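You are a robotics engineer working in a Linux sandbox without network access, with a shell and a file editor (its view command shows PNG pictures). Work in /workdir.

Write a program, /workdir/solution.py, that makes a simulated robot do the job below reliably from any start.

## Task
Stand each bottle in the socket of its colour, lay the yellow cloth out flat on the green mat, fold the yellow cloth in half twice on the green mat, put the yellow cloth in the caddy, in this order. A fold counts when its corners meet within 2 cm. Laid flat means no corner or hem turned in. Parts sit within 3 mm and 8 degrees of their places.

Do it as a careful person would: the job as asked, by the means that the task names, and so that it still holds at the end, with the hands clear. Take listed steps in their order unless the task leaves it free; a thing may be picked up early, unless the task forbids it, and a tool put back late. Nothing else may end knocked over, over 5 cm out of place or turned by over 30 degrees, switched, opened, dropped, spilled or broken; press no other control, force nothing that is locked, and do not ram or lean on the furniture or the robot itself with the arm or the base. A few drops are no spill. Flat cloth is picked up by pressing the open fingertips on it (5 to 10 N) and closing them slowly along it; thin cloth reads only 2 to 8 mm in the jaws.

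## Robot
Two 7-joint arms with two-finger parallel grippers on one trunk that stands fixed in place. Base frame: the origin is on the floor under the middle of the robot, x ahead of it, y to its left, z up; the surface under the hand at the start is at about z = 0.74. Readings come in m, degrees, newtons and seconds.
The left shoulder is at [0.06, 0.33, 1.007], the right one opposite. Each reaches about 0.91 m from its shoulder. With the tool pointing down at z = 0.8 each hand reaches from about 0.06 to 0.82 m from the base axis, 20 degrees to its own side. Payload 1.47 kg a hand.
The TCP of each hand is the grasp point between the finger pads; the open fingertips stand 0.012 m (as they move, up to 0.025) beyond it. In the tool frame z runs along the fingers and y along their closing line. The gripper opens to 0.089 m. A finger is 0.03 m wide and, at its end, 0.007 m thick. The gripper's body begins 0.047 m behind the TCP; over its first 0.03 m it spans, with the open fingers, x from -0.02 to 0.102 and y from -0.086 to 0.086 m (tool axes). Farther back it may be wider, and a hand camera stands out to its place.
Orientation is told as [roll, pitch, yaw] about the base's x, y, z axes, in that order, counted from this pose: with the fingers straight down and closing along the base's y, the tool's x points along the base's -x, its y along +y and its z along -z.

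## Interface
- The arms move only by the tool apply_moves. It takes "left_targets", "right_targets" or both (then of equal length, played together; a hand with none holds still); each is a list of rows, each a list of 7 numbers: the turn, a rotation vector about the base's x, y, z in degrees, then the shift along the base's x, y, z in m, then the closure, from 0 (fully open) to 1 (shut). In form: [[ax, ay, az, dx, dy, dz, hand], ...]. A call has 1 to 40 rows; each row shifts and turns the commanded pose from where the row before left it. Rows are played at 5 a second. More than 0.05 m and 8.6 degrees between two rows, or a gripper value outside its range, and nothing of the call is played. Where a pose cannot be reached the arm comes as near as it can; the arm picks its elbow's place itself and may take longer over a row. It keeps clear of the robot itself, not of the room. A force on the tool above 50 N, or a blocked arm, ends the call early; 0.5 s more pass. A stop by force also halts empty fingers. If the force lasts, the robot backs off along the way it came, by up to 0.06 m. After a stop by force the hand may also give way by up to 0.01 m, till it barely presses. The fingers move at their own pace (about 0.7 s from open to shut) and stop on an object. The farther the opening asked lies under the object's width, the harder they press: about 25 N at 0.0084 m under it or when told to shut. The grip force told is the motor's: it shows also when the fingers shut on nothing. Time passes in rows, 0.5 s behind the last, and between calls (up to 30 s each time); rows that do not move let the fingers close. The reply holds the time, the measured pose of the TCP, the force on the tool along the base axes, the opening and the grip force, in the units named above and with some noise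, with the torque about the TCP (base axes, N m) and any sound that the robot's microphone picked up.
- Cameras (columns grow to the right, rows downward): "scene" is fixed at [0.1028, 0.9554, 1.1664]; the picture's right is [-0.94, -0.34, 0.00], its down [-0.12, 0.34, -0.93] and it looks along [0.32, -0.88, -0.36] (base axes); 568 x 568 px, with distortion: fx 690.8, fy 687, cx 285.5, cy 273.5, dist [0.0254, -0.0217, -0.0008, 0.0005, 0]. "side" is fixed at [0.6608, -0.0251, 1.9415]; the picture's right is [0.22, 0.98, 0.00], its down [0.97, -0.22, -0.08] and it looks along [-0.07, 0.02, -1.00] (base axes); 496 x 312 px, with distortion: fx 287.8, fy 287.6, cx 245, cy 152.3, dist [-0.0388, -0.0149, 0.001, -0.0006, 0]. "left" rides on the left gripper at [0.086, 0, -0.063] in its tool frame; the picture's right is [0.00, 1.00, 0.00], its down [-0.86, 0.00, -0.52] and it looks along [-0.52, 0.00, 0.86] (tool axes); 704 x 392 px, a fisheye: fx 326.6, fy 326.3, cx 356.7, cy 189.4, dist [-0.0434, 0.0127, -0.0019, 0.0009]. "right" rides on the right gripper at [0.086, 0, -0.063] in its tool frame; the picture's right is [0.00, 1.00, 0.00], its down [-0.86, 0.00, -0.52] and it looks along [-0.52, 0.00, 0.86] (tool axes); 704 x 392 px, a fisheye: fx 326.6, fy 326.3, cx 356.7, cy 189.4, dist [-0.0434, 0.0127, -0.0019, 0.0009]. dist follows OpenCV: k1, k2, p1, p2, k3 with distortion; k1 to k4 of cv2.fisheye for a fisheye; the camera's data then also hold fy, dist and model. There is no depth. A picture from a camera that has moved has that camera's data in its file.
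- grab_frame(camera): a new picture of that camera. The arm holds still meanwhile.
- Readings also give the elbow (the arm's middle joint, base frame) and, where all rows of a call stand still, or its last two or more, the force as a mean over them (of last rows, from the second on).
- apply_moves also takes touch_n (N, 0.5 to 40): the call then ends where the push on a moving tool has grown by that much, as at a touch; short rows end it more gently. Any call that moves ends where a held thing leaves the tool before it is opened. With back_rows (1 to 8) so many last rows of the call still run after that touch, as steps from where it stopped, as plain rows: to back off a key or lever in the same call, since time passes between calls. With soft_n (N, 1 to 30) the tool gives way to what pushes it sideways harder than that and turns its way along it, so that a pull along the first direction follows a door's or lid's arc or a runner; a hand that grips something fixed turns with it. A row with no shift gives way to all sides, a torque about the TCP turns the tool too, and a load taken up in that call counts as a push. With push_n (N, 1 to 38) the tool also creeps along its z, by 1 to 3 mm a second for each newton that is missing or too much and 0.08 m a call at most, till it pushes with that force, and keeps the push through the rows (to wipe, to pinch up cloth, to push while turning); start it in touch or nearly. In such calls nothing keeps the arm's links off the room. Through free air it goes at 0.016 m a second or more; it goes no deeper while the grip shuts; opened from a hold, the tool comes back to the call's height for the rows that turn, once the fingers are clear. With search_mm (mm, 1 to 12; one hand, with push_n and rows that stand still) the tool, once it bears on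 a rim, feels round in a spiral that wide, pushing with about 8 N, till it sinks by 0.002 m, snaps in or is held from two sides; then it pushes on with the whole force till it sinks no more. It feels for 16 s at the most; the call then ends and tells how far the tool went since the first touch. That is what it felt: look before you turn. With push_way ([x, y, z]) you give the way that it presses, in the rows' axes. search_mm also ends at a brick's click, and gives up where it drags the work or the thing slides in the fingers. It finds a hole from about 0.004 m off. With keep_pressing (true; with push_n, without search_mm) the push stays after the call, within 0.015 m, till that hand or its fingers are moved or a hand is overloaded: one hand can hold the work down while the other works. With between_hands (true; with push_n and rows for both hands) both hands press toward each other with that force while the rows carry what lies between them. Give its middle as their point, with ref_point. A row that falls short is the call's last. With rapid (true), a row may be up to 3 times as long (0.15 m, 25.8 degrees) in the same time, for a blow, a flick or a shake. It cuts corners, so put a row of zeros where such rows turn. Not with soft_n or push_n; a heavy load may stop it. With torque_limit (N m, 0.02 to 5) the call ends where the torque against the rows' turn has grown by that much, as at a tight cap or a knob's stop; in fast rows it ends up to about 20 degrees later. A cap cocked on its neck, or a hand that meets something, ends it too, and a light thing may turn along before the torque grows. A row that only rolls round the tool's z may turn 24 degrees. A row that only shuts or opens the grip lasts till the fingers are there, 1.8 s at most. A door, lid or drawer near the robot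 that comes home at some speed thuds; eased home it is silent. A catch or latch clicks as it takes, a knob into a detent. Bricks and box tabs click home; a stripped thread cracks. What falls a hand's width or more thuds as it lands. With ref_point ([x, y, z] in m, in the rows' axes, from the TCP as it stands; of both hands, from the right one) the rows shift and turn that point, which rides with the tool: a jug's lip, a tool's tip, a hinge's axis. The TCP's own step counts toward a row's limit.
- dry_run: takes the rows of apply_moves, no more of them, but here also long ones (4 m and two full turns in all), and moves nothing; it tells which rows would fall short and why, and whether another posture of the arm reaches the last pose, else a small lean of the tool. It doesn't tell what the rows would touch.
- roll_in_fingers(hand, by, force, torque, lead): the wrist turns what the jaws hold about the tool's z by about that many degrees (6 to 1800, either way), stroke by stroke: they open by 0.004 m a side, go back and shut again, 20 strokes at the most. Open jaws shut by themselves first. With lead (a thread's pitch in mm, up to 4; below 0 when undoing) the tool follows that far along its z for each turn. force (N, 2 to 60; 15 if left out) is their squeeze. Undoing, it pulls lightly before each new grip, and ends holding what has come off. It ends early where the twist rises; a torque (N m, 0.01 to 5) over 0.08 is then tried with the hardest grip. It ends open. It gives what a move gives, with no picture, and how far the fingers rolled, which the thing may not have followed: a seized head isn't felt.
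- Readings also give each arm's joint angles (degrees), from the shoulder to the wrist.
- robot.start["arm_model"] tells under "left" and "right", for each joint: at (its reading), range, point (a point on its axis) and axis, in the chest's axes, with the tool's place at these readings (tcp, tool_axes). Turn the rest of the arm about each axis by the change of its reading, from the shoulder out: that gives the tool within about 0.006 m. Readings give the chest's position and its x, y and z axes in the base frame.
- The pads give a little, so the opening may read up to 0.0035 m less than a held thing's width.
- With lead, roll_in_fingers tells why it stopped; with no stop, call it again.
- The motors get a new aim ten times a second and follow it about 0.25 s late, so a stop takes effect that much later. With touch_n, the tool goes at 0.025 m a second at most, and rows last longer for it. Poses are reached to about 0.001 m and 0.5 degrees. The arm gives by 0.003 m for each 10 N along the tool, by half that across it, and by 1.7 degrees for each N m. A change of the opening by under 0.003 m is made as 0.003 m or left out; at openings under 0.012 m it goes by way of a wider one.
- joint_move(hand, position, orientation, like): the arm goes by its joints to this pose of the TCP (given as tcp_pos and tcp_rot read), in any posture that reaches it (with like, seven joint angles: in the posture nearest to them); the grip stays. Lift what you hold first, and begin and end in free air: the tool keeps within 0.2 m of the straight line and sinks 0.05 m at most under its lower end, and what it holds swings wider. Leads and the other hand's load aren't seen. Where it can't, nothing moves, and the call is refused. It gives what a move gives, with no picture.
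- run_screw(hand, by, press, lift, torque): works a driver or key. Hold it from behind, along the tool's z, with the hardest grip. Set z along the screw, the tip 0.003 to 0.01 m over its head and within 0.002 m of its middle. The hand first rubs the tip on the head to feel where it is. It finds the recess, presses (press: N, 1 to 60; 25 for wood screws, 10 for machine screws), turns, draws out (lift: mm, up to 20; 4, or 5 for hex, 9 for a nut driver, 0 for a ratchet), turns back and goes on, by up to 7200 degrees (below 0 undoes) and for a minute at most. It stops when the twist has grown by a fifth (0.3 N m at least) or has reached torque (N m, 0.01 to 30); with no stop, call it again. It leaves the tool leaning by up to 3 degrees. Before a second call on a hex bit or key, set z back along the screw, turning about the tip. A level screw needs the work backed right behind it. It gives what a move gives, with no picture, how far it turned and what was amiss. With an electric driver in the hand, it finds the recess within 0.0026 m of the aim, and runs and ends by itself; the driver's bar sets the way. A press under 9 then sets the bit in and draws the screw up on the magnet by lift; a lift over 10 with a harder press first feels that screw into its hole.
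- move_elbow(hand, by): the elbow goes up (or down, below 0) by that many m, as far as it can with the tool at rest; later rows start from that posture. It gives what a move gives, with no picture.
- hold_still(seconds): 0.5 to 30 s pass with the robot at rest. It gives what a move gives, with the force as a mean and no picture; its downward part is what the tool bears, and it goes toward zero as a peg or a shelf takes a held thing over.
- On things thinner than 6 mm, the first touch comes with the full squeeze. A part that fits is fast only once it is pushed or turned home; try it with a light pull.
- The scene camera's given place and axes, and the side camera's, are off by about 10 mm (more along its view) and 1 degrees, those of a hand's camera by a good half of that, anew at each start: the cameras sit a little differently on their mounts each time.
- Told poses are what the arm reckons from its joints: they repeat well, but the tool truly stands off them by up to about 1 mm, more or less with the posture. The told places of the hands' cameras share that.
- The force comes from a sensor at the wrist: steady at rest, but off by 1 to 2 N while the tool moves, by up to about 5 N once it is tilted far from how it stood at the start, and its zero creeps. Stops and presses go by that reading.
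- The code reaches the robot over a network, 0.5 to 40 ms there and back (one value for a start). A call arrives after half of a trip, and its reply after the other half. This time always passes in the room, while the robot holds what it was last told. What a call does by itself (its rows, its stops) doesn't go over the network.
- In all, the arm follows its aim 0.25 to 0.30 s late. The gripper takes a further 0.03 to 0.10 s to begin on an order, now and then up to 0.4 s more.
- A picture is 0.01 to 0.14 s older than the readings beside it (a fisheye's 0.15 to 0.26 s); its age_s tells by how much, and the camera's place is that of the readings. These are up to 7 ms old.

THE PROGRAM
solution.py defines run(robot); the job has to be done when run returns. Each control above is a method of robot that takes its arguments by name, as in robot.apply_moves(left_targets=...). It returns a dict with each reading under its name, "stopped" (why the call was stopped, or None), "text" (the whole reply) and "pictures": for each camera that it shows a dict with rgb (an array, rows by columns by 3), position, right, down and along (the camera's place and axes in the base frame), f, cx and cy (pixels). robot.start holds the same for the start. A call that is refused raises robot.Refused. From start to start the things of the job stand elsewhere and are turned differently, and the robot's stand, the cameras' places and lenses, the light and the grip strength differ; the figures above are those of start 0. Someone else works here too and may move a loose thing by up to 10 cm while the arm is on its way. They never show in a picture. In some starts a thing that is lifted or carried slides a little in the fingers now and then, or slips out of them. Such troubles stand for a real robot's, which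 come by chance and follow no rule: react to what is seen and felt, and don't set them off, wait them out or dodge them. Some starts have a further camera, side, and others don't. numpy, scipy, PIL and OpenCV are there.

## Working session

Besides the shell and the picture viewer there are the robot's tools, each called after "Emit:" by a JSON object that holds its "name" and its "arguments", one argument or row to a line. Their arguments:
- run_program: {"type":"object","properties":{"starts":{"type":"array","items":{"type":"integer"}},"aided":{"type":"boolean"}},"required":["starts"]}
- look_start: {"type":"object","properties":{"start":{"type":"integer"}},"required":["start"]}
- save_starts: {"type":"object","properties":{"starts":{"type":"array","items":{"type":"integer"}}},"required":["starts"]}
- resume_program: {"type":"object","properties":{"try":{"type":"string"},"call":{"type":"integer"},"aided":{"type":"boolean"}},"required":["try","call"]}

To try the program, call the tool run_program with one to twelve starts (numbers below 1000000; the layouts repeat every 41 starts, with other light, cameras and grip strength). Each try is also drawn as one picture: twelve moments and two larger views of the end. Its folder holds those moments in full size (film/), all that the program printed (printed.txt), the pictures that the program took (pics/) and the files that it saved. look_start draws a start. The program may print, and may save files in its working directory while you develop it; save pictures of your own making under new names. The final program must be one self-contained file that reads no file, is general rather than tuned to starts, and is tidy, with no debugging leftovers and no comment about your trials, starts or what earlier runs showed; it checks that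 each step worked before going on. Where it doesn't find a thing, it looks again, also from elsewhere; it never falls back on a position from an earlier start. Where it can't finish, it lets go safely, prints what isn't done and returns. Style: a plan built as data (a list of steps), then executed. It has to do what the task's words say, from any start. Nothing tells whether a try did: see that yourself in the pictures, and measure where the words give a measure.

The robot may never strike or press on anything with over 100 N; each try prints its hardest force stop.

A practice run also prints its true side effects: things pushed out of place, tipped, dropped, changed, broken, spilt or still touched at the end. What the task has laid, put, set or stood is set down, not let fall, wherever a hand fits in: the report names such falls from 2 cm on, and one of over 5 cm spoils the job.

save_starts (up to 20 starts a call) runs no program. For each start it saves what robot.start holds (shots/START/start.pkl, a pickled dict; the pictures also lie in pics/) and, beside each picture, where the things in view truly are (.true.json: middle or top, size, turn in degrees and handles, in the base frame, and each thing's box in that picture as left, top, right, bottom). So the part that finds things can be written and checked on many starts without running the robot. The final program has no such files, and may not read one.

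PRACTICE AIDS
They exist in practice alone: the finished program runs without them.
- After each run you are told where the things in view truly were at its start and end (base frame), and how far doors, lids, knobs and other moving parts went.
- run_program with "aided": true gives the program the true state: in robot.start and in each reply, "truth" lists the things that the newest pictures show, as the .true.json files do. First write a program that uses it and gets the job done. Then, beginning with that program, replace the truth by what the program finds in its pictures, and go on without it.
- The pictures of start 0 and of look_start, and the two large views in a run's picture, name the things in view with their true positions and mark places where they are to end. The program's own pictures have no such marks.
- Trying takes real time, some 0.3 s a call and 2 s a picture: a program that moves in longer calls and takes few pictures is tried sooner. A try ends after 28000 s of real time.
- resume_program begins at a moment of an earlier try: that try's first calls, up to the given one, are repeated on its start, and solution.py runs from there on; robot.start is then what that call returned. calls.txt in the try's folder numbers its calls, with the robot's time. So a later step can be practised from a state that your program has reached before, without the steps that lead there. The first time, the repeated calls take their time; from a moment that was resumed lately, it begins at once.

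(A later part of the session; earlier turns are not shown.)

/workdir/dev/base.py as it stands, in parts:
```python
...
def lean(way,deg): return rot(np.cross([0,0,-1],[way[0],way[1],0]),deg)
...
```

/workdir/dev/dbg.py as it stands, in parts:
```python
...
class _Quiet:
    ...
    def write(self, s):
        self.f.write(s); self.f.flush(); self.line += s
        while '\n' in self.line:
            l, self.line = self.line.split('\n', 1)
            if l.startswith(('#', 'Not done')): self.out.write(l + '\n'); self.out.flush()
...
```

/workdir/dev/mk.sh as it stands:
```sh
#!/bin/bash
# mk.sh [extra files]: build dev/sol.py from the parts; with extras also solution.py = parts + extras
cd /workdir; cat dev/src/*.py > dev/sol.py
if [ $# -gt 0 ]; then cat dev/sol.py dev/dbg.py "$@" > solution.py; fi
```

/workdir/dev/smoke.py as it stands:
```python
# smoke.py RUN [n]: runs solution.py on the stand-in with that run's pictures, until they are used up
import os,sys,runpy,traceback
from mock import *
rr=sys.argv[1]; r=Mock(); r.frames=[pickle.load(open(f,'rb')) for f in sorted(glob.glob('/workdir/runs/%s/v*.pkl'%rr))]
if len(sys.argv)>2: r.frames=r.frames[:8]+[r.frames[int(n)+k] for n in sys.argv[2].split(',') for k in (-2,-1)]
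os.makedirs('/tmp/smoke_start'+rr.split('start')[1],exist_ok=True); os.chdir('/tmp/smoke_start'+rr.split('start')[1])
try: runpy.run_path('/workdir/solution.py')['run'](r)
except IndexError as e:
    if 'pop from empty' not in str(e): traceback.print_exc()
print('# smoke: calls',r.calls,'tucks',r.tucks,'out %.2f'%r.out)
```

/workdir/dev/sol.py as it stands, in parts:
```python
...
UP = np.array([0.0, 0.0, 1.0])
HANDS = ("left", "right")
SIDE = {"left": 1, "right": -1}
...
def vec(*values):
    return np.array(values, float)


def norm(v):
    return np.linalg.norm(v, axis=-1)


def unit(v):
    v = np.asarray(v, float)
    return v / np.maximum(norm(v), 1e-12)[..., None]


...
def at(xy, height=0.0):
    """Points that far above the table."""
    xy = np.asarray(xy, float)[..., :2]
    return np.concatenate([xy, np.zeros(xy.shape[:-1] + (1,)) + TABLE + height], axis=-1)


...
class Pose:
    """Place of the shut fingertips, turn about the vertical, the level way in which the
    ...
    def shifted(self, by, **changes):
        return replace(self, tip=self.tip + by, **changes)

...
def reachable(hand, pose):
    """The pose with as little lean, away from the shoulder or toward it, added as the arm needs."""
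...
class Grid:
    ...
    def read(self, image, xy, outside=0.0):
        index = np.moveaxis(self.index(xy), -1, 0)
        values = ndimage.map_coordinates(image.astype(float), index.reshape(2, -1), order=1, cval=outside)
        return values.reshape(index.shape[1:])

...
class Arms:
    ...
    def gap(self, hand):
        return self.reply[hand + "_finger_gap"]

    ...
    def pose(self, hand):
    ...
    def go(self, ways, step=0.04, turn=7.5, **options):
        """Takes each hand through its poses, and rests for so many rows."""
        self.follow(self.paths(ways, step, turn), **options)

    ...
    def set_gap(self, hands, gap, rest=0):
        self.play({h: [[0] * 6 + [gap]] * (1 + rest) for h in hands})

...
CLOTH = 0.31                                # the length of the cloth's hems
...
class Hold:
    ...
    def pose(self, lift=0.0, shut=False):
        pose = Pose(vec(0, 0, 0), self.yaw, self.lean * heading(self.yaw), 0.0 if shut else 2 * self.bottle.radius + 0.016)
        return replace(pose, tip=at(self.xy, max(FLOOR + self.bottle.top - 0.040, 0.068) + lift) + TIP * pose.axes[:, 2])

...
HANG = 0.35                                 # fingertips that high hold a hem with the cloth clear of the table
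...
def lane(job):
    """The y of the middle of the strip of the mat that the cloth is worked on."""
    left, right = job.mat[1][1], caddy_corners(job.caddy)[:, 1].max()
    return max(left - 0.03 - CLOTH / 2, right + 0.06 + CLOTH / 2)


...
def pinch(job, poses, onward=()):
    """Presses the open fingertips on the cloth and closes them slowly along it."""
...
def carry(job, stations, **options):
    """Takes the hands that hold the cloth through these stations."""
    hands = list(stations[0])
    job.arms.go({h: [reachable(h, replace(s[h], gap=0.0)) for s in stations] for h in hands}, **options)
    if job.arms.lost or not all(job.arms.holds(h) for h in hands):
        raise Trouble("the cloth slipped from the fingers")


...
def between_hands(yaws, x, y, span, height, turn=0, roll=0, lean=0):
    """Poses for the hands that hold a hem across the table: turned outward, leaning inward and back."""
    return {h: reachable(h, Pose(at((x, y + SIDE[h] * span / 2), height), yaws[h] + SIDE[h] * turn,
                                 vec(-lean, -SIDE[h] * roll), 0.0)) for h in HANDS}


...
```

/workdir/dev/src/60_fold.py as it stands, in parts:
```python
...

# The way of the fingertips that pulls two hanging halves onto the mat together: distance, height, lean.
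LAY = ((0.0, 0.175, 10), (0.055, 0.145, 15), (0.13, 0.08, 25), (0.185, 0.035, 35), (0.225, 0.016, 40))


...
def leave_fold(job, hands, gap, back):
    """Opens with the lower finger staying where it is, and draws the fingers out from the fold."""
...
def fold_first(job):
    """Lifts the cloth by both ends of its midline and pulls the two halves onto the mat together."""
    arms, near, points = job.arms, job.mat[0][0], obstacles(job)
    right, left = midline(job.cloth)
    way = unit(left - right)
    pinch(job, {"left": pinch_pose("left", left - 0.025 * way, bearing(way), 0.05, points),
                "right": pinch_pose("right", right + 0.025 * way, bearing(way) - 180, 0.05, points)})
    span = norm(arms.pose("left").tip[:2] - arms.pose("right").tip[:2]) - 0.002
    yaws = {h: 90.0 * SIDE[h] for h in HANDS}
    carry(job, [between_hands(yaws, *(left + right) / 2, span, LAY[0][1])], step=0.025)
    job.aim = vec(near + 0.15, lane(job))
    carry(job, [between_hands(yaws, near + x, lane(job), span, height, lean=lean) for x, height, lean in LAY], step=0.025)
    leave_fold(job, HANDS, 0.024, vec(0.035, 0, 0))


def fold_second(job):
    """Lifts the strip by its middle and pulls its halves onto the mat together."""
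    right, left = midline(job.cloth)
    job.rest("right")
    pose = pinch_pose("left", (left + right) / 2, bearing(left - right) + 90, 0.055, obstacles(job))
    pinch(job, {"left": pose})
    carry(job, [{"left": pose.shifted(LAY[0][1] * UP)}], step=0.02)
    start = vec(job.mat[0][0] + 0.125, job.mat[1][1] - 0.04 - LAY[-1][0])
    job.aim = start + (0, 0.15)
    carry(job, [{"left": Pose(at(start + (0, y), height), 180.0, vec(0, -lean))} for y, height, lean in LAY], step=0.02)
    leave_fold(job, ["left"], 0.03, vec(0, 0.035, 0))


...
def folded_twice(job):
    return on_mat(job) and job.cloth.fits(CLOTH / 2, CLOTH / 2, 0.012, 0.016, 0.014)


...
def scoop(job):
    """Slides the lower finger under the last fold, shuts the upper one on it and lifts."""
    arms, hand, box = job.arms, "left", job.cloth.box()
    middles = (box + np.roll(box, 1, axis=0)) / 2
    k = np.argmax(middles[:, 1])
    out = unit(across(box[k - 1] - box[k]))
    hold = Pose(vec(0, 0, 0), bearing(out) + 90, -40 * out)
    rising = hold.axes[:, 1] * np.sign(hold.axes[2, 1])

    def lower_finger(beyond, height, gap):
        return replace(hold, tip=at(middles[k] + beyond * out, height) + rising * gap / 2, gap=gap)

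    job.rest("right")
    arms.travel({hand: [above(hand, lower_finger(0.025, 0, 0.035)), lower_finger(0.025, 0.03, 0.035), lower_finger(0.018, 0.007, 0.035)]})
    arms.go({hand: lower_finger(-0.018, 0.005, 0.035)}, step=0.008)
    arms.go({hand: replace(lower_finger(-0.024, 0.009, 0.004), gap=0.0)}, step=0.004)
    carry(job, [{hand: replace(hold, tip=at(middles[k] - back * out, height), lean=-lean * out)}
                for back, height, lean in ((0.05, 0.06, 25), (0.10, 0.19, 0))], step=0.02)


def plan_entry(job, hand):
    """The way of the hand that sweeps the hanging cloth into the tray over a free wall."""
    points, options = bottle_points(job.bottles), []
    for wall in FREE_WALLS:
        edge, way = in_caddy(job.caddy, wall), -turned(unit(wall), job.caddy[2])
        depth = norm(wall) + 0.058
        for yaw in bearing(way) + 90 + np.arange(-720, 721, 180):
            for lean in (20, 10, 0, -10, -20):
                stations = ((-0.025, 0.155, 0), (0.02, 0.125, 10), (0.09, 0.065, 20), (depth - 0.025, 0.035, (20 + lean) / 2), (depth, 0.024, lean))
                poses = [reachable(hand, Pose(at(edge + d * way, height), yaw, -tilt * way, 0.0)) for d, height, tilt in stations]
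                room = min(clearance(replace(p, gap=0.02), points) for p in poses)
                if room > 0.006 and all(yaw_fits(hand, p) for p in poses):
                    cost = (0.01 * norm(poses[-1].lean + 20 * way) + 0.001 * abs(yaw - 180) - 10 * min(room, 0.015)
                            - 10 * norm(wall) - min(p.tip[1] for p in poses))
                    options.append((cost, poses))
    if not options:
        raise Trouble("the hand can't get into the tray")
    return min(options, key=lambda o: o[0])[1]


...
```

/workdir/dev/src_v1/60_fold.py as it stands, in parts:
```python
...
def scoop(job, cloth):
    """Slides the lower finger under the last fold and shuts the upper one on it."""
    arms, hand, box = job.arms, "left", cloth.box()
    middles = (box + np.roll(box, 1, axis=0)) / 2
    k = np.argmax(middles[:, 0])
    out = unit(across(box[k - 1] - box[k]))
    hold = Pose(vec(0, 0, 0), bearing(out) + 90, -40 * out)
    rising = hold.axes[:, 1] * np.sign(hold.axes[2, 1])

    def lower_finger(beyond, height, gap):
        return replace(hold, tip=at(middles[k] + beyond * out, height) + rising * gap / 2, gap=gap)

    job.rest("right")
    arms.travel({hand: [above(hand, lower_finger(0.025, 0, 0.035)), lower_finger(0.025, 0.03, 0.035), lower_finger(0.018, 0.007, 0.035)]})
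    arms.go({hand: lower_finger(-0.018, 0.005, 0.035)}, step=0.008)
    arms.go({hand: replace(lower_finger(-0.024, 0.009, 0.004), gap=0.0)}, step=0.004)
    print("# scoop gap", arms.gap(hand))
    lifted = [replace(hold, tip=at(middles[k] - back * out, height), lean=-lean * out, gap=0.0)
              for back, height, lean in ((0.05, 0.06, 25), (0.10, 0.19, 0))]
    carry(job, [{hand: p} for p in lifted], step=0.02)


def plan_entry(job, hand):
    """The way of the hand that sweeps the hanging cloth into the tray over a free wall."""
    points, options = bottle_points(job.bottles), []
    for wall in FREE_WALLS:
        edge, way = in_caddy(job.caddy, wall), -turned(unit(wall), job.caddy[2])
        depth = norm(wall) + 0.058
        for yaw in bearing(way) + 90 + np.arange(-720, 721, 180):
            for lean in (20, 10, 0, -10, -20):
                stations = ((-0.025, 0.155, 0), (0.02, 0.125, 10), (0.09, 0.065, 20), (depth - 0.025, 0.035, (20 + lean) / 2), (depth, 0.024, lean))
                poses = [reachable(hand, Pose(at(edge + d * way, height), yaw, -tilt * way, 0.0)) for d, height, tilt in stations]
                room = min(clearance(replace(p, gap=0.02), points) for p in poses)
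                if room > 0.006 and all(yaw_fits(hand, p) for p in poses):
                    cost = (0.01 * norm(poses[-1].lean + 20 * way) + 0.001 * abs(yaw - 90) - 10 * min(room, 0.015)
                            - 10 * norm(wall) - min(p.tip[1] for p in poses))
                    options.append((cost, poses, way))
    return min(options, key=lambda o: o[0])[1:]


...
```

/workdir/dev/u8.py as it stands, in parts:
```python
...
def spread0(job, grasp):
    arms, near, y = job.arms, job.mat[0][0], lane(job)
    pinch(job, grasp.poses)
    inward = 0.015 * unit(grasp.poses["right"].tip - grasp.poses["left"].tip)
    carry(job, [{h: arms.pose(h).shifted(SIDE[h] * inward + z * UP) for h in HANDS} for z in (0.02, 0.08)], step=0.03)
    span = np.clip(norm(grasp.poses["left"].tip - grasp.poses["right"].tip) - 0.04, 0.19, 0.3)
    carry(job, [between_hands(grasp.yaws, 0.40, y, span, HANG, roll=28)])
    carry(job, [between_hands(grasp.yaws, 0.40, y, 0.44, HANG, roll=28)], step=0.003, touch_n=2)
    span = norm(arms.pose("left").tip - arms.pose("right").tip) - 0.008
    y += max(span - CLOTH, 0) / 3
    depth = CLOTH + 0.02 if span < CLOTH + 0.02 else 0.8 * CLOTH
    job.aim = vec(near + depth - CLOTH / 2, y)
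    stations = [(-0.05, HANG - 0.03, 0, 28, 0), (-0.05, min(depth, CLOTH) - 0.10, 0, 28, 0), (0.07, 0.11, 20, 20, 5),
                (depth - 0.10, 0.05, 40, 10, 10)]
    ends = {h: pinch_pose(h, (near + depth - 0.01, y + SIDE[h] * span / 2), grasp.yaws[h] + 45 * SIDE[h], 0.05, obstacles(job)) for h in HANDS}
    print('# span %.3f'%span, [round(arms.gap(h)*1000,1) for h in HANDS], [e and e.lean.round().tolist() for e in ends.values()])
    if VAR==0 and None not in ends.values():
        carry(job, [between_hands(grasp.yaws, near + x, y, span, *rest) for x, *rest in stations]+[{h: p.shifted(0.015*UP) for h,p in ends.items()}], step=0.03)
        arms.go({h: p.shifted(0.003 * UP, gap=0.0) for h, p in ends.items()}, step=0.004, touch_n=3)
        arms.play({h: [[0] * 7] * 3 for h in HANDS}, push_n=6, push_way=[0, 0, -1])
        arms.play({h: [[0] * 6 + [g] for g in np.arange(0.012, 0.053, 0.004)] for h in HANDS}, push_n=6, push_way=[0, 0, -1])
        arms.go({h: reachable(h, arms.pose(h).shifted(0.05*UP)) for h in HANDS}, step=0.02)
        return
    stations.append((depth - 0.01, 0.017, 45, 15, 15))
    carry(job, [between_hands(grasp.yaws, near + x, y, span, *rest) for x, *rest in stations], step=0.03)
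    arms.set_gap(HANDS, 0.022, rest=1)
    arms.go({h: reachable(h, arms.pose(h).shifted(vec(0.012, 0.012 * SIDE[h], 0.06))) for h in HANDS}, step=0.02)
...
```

```bash
cd /workdir/dev; python3 - <<'E'
import re
p='src/60_fold.py'; s=open(p).read()
s=s.replace('''# The way of the fingertips that pulls two hanging halves onto the mat together: distance, height, lean.
LAY = ((0.0, 0.175, 10), (0.055, 0.145, 15), (0.13, 0.08, 25), (0.185, 0.035, 35), (0.225, 0.016, 40))
''','''# The way of the fingertips that pulls two hanging halves over the front edge onto the mat: x from it, height, lean.
LAY = ((-0.05, 0.16, 0), (-0.05, 0.06, 0), (0.01, 0.04, 20), (0.07, 0.025, 35), (0.195, 0.016, 40))
''')
s=s.replace('''    job.aim = vec(near + 0.15, lane(job))
''','''    job.aim = vec(near + 0.12, lane(job))
''')
s=s.replace('''    start = vec(job.mat[0][0] + 0.125, job.mat[1][1] - 0.04 - LAY[-1][0])
    job.aim = start + (0, 0.15)
    carry(job, [{"left": Pose(at(start + (0, y), height), 180.0, vec(0, -lean))} for y, height, lean in LAY], step=0.02)
    leave_fold(job, ["left"], 0.03, vec(0, 0.035, 0))
''','''    near, y = job.mat[0][0], job.mat[1][1] - 0.13
    job.aim = vec(near + 0.12, y)
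    carry(job, [{"left": Pose(at((near + x, y), height), 90.0, vec(-lean, 0))} for x, height, lean in LAY], step=0.02)
    leave_fold(job, ["left"], 0.03, vec(0.035, 0, 0))
''')
s=s.replace('''    """Lifts the strip by its middle and pulls its halves onto the mat together."""''','''    """Lifts the strip by its middle, turns it and pulls its halves onto the mat together."""''')
s=s.replace("k = np.argmax(middles[:, 1])","k = np.argmax(middles[:, 0])").replace("abs(yaw - 180)","abs(yaw - 90)")
open(p,'w').write(s)
E
cat > u9.py <<'E'
# cloth only; variants of the spread's release
def bottles_stand(job): return len(job.bottles)==6
def has_room(job): return True
def caddy_is_back(job): return folded_twice(job)
PLAN=tuple(replace(s,tries=n) for s,n in zip(PLAN,(0,0,4,1,1)))
V=VAR%3
def spread0(job, grasp):
    arms, near, y = job.arms, job.mat[0][0], lane(job)
    pinch(job, grasp.poses, [between_hands(grasp.yaws, 0.40, y, span, HANG, roll=28) for span in (0.2, 0.38)])
    hem = grasp.poses["left"].tip - grasp.poses["right"].tip
    eased = {h: arms.pose(h).shifted(-0.015 * SIDE[h] * unit(hem)) for h in HANDS}
    carry(job, [{h: p.shifted(lift * UP) for h, p in eased.items()} for lift in (0.02, 0.08)], step=0.03)
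    span = np.clip(norm(hem) - 0.04, 0.19, 0.3)
    carry(job, [between_hands(grasp.yaws, 0.40, y, span, HANG, roll=28)])
    carry(job, [between_hands(grasp.yaws, 0.40, y, 0.44, HANG, roll=28)], step=0.003, touch_n=2)
    span = norm(arms.pose("left").tip - arms.pose("right").tip) - 0.008
    print('# span %.3f'%span, [round(arms.gap(h)*1000,1) for h in HANDS])
    y += max(span - CLOTH, 0) / 3
    depth = CLOTH + 0.035 if span < CLOTH + 0.02 else 0.8 * CLOTH
    job.aim = vec(near + depth - CLOTH / 2, y)
    stations = [(-0.05, HANG - 0.03, 0, 28, 0), (-0.05, min(depth, CLOTH) - 0.10, 0, 28, 0), (0.07, 0.11, 20, 20, 5)]
    if V==0: stations += [(depth - 0.10, 0.05, 40, 15, 15), (depth - 0.01, 0.017, 45, 15, 15)]
    if V==1: stations += [(depth - 0.10, 0.06, 40, 10, -5), (depth - 0.02, 0.03, 45, 0, -25), (depth - 0.03, 0.014, 45, 0, -30)]
    if V==2: stations += [(depth - 0.10, 0.06, 30, 10, -10), (depth - 0.02, 0.035, 35, -5, -35), (depth - 0.02, 0.022, 35, -5, -40)]
    carry(job, [between_hands(grasp.yaws, near + x, y, span, *rest) for x, *rest in stations], step=0.03)
    job.laid_by = [arms.pose(h).tip[:2] for h in HANDS]
    if V==0:
        arms.set_gap(HANDS, 0.022, rest=1)
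        arms.go({h: reachable(h, arms.pose(h).shifted(vec(0.012, 0.012 * SIDE[h], 0.06))) for h in HANDS}, step=0.02)
    else:
        arms.set_gap(HANDS, 0.04, rest=1)
        arms.go({h: reachable(h, arms.pose(h).shifted(vec(0, 0, 0.06))) for h in HANDS}, step=0.02)
_spread=spread0
E
./mk.sh dev/rep.py dev/u9.py; python3 smoke.py 044_start1 10,12,16,18,20,22 2>&1 | tail -12
```

```text
# look 10 start A0.29 |0.30 z 1 1 1 1 t0
# span 0.432 [2.0, 2.0]
# look 12 spread(2,3) A1.01 box 306 310 312 318 f12 |0.98 z 4 1 1 1 d 292 305 422 438 t0
# look 14 draw_back A1.03 box 309 312 313 321 f11 |0.98 z 3 1 1 1 d 300 311 429 443 t0
# look 16 iron A1.03 box 309 311 313 319 f4 |0.99 z 3 1 1 1 d 312 314 437 451 t0
# look 18 fold_first A0.52 box 155 157 312 319 f9 |0.51 z 3 1 1 1 d 8 32 t0
# look 20 fold_second A0.25 box 146 147 156 156 f8 |0.25 z 1 1 1 1 d 55 xy 55 t0
# real 13
# smoke: calls 84 tucks 17 out 0.44
```

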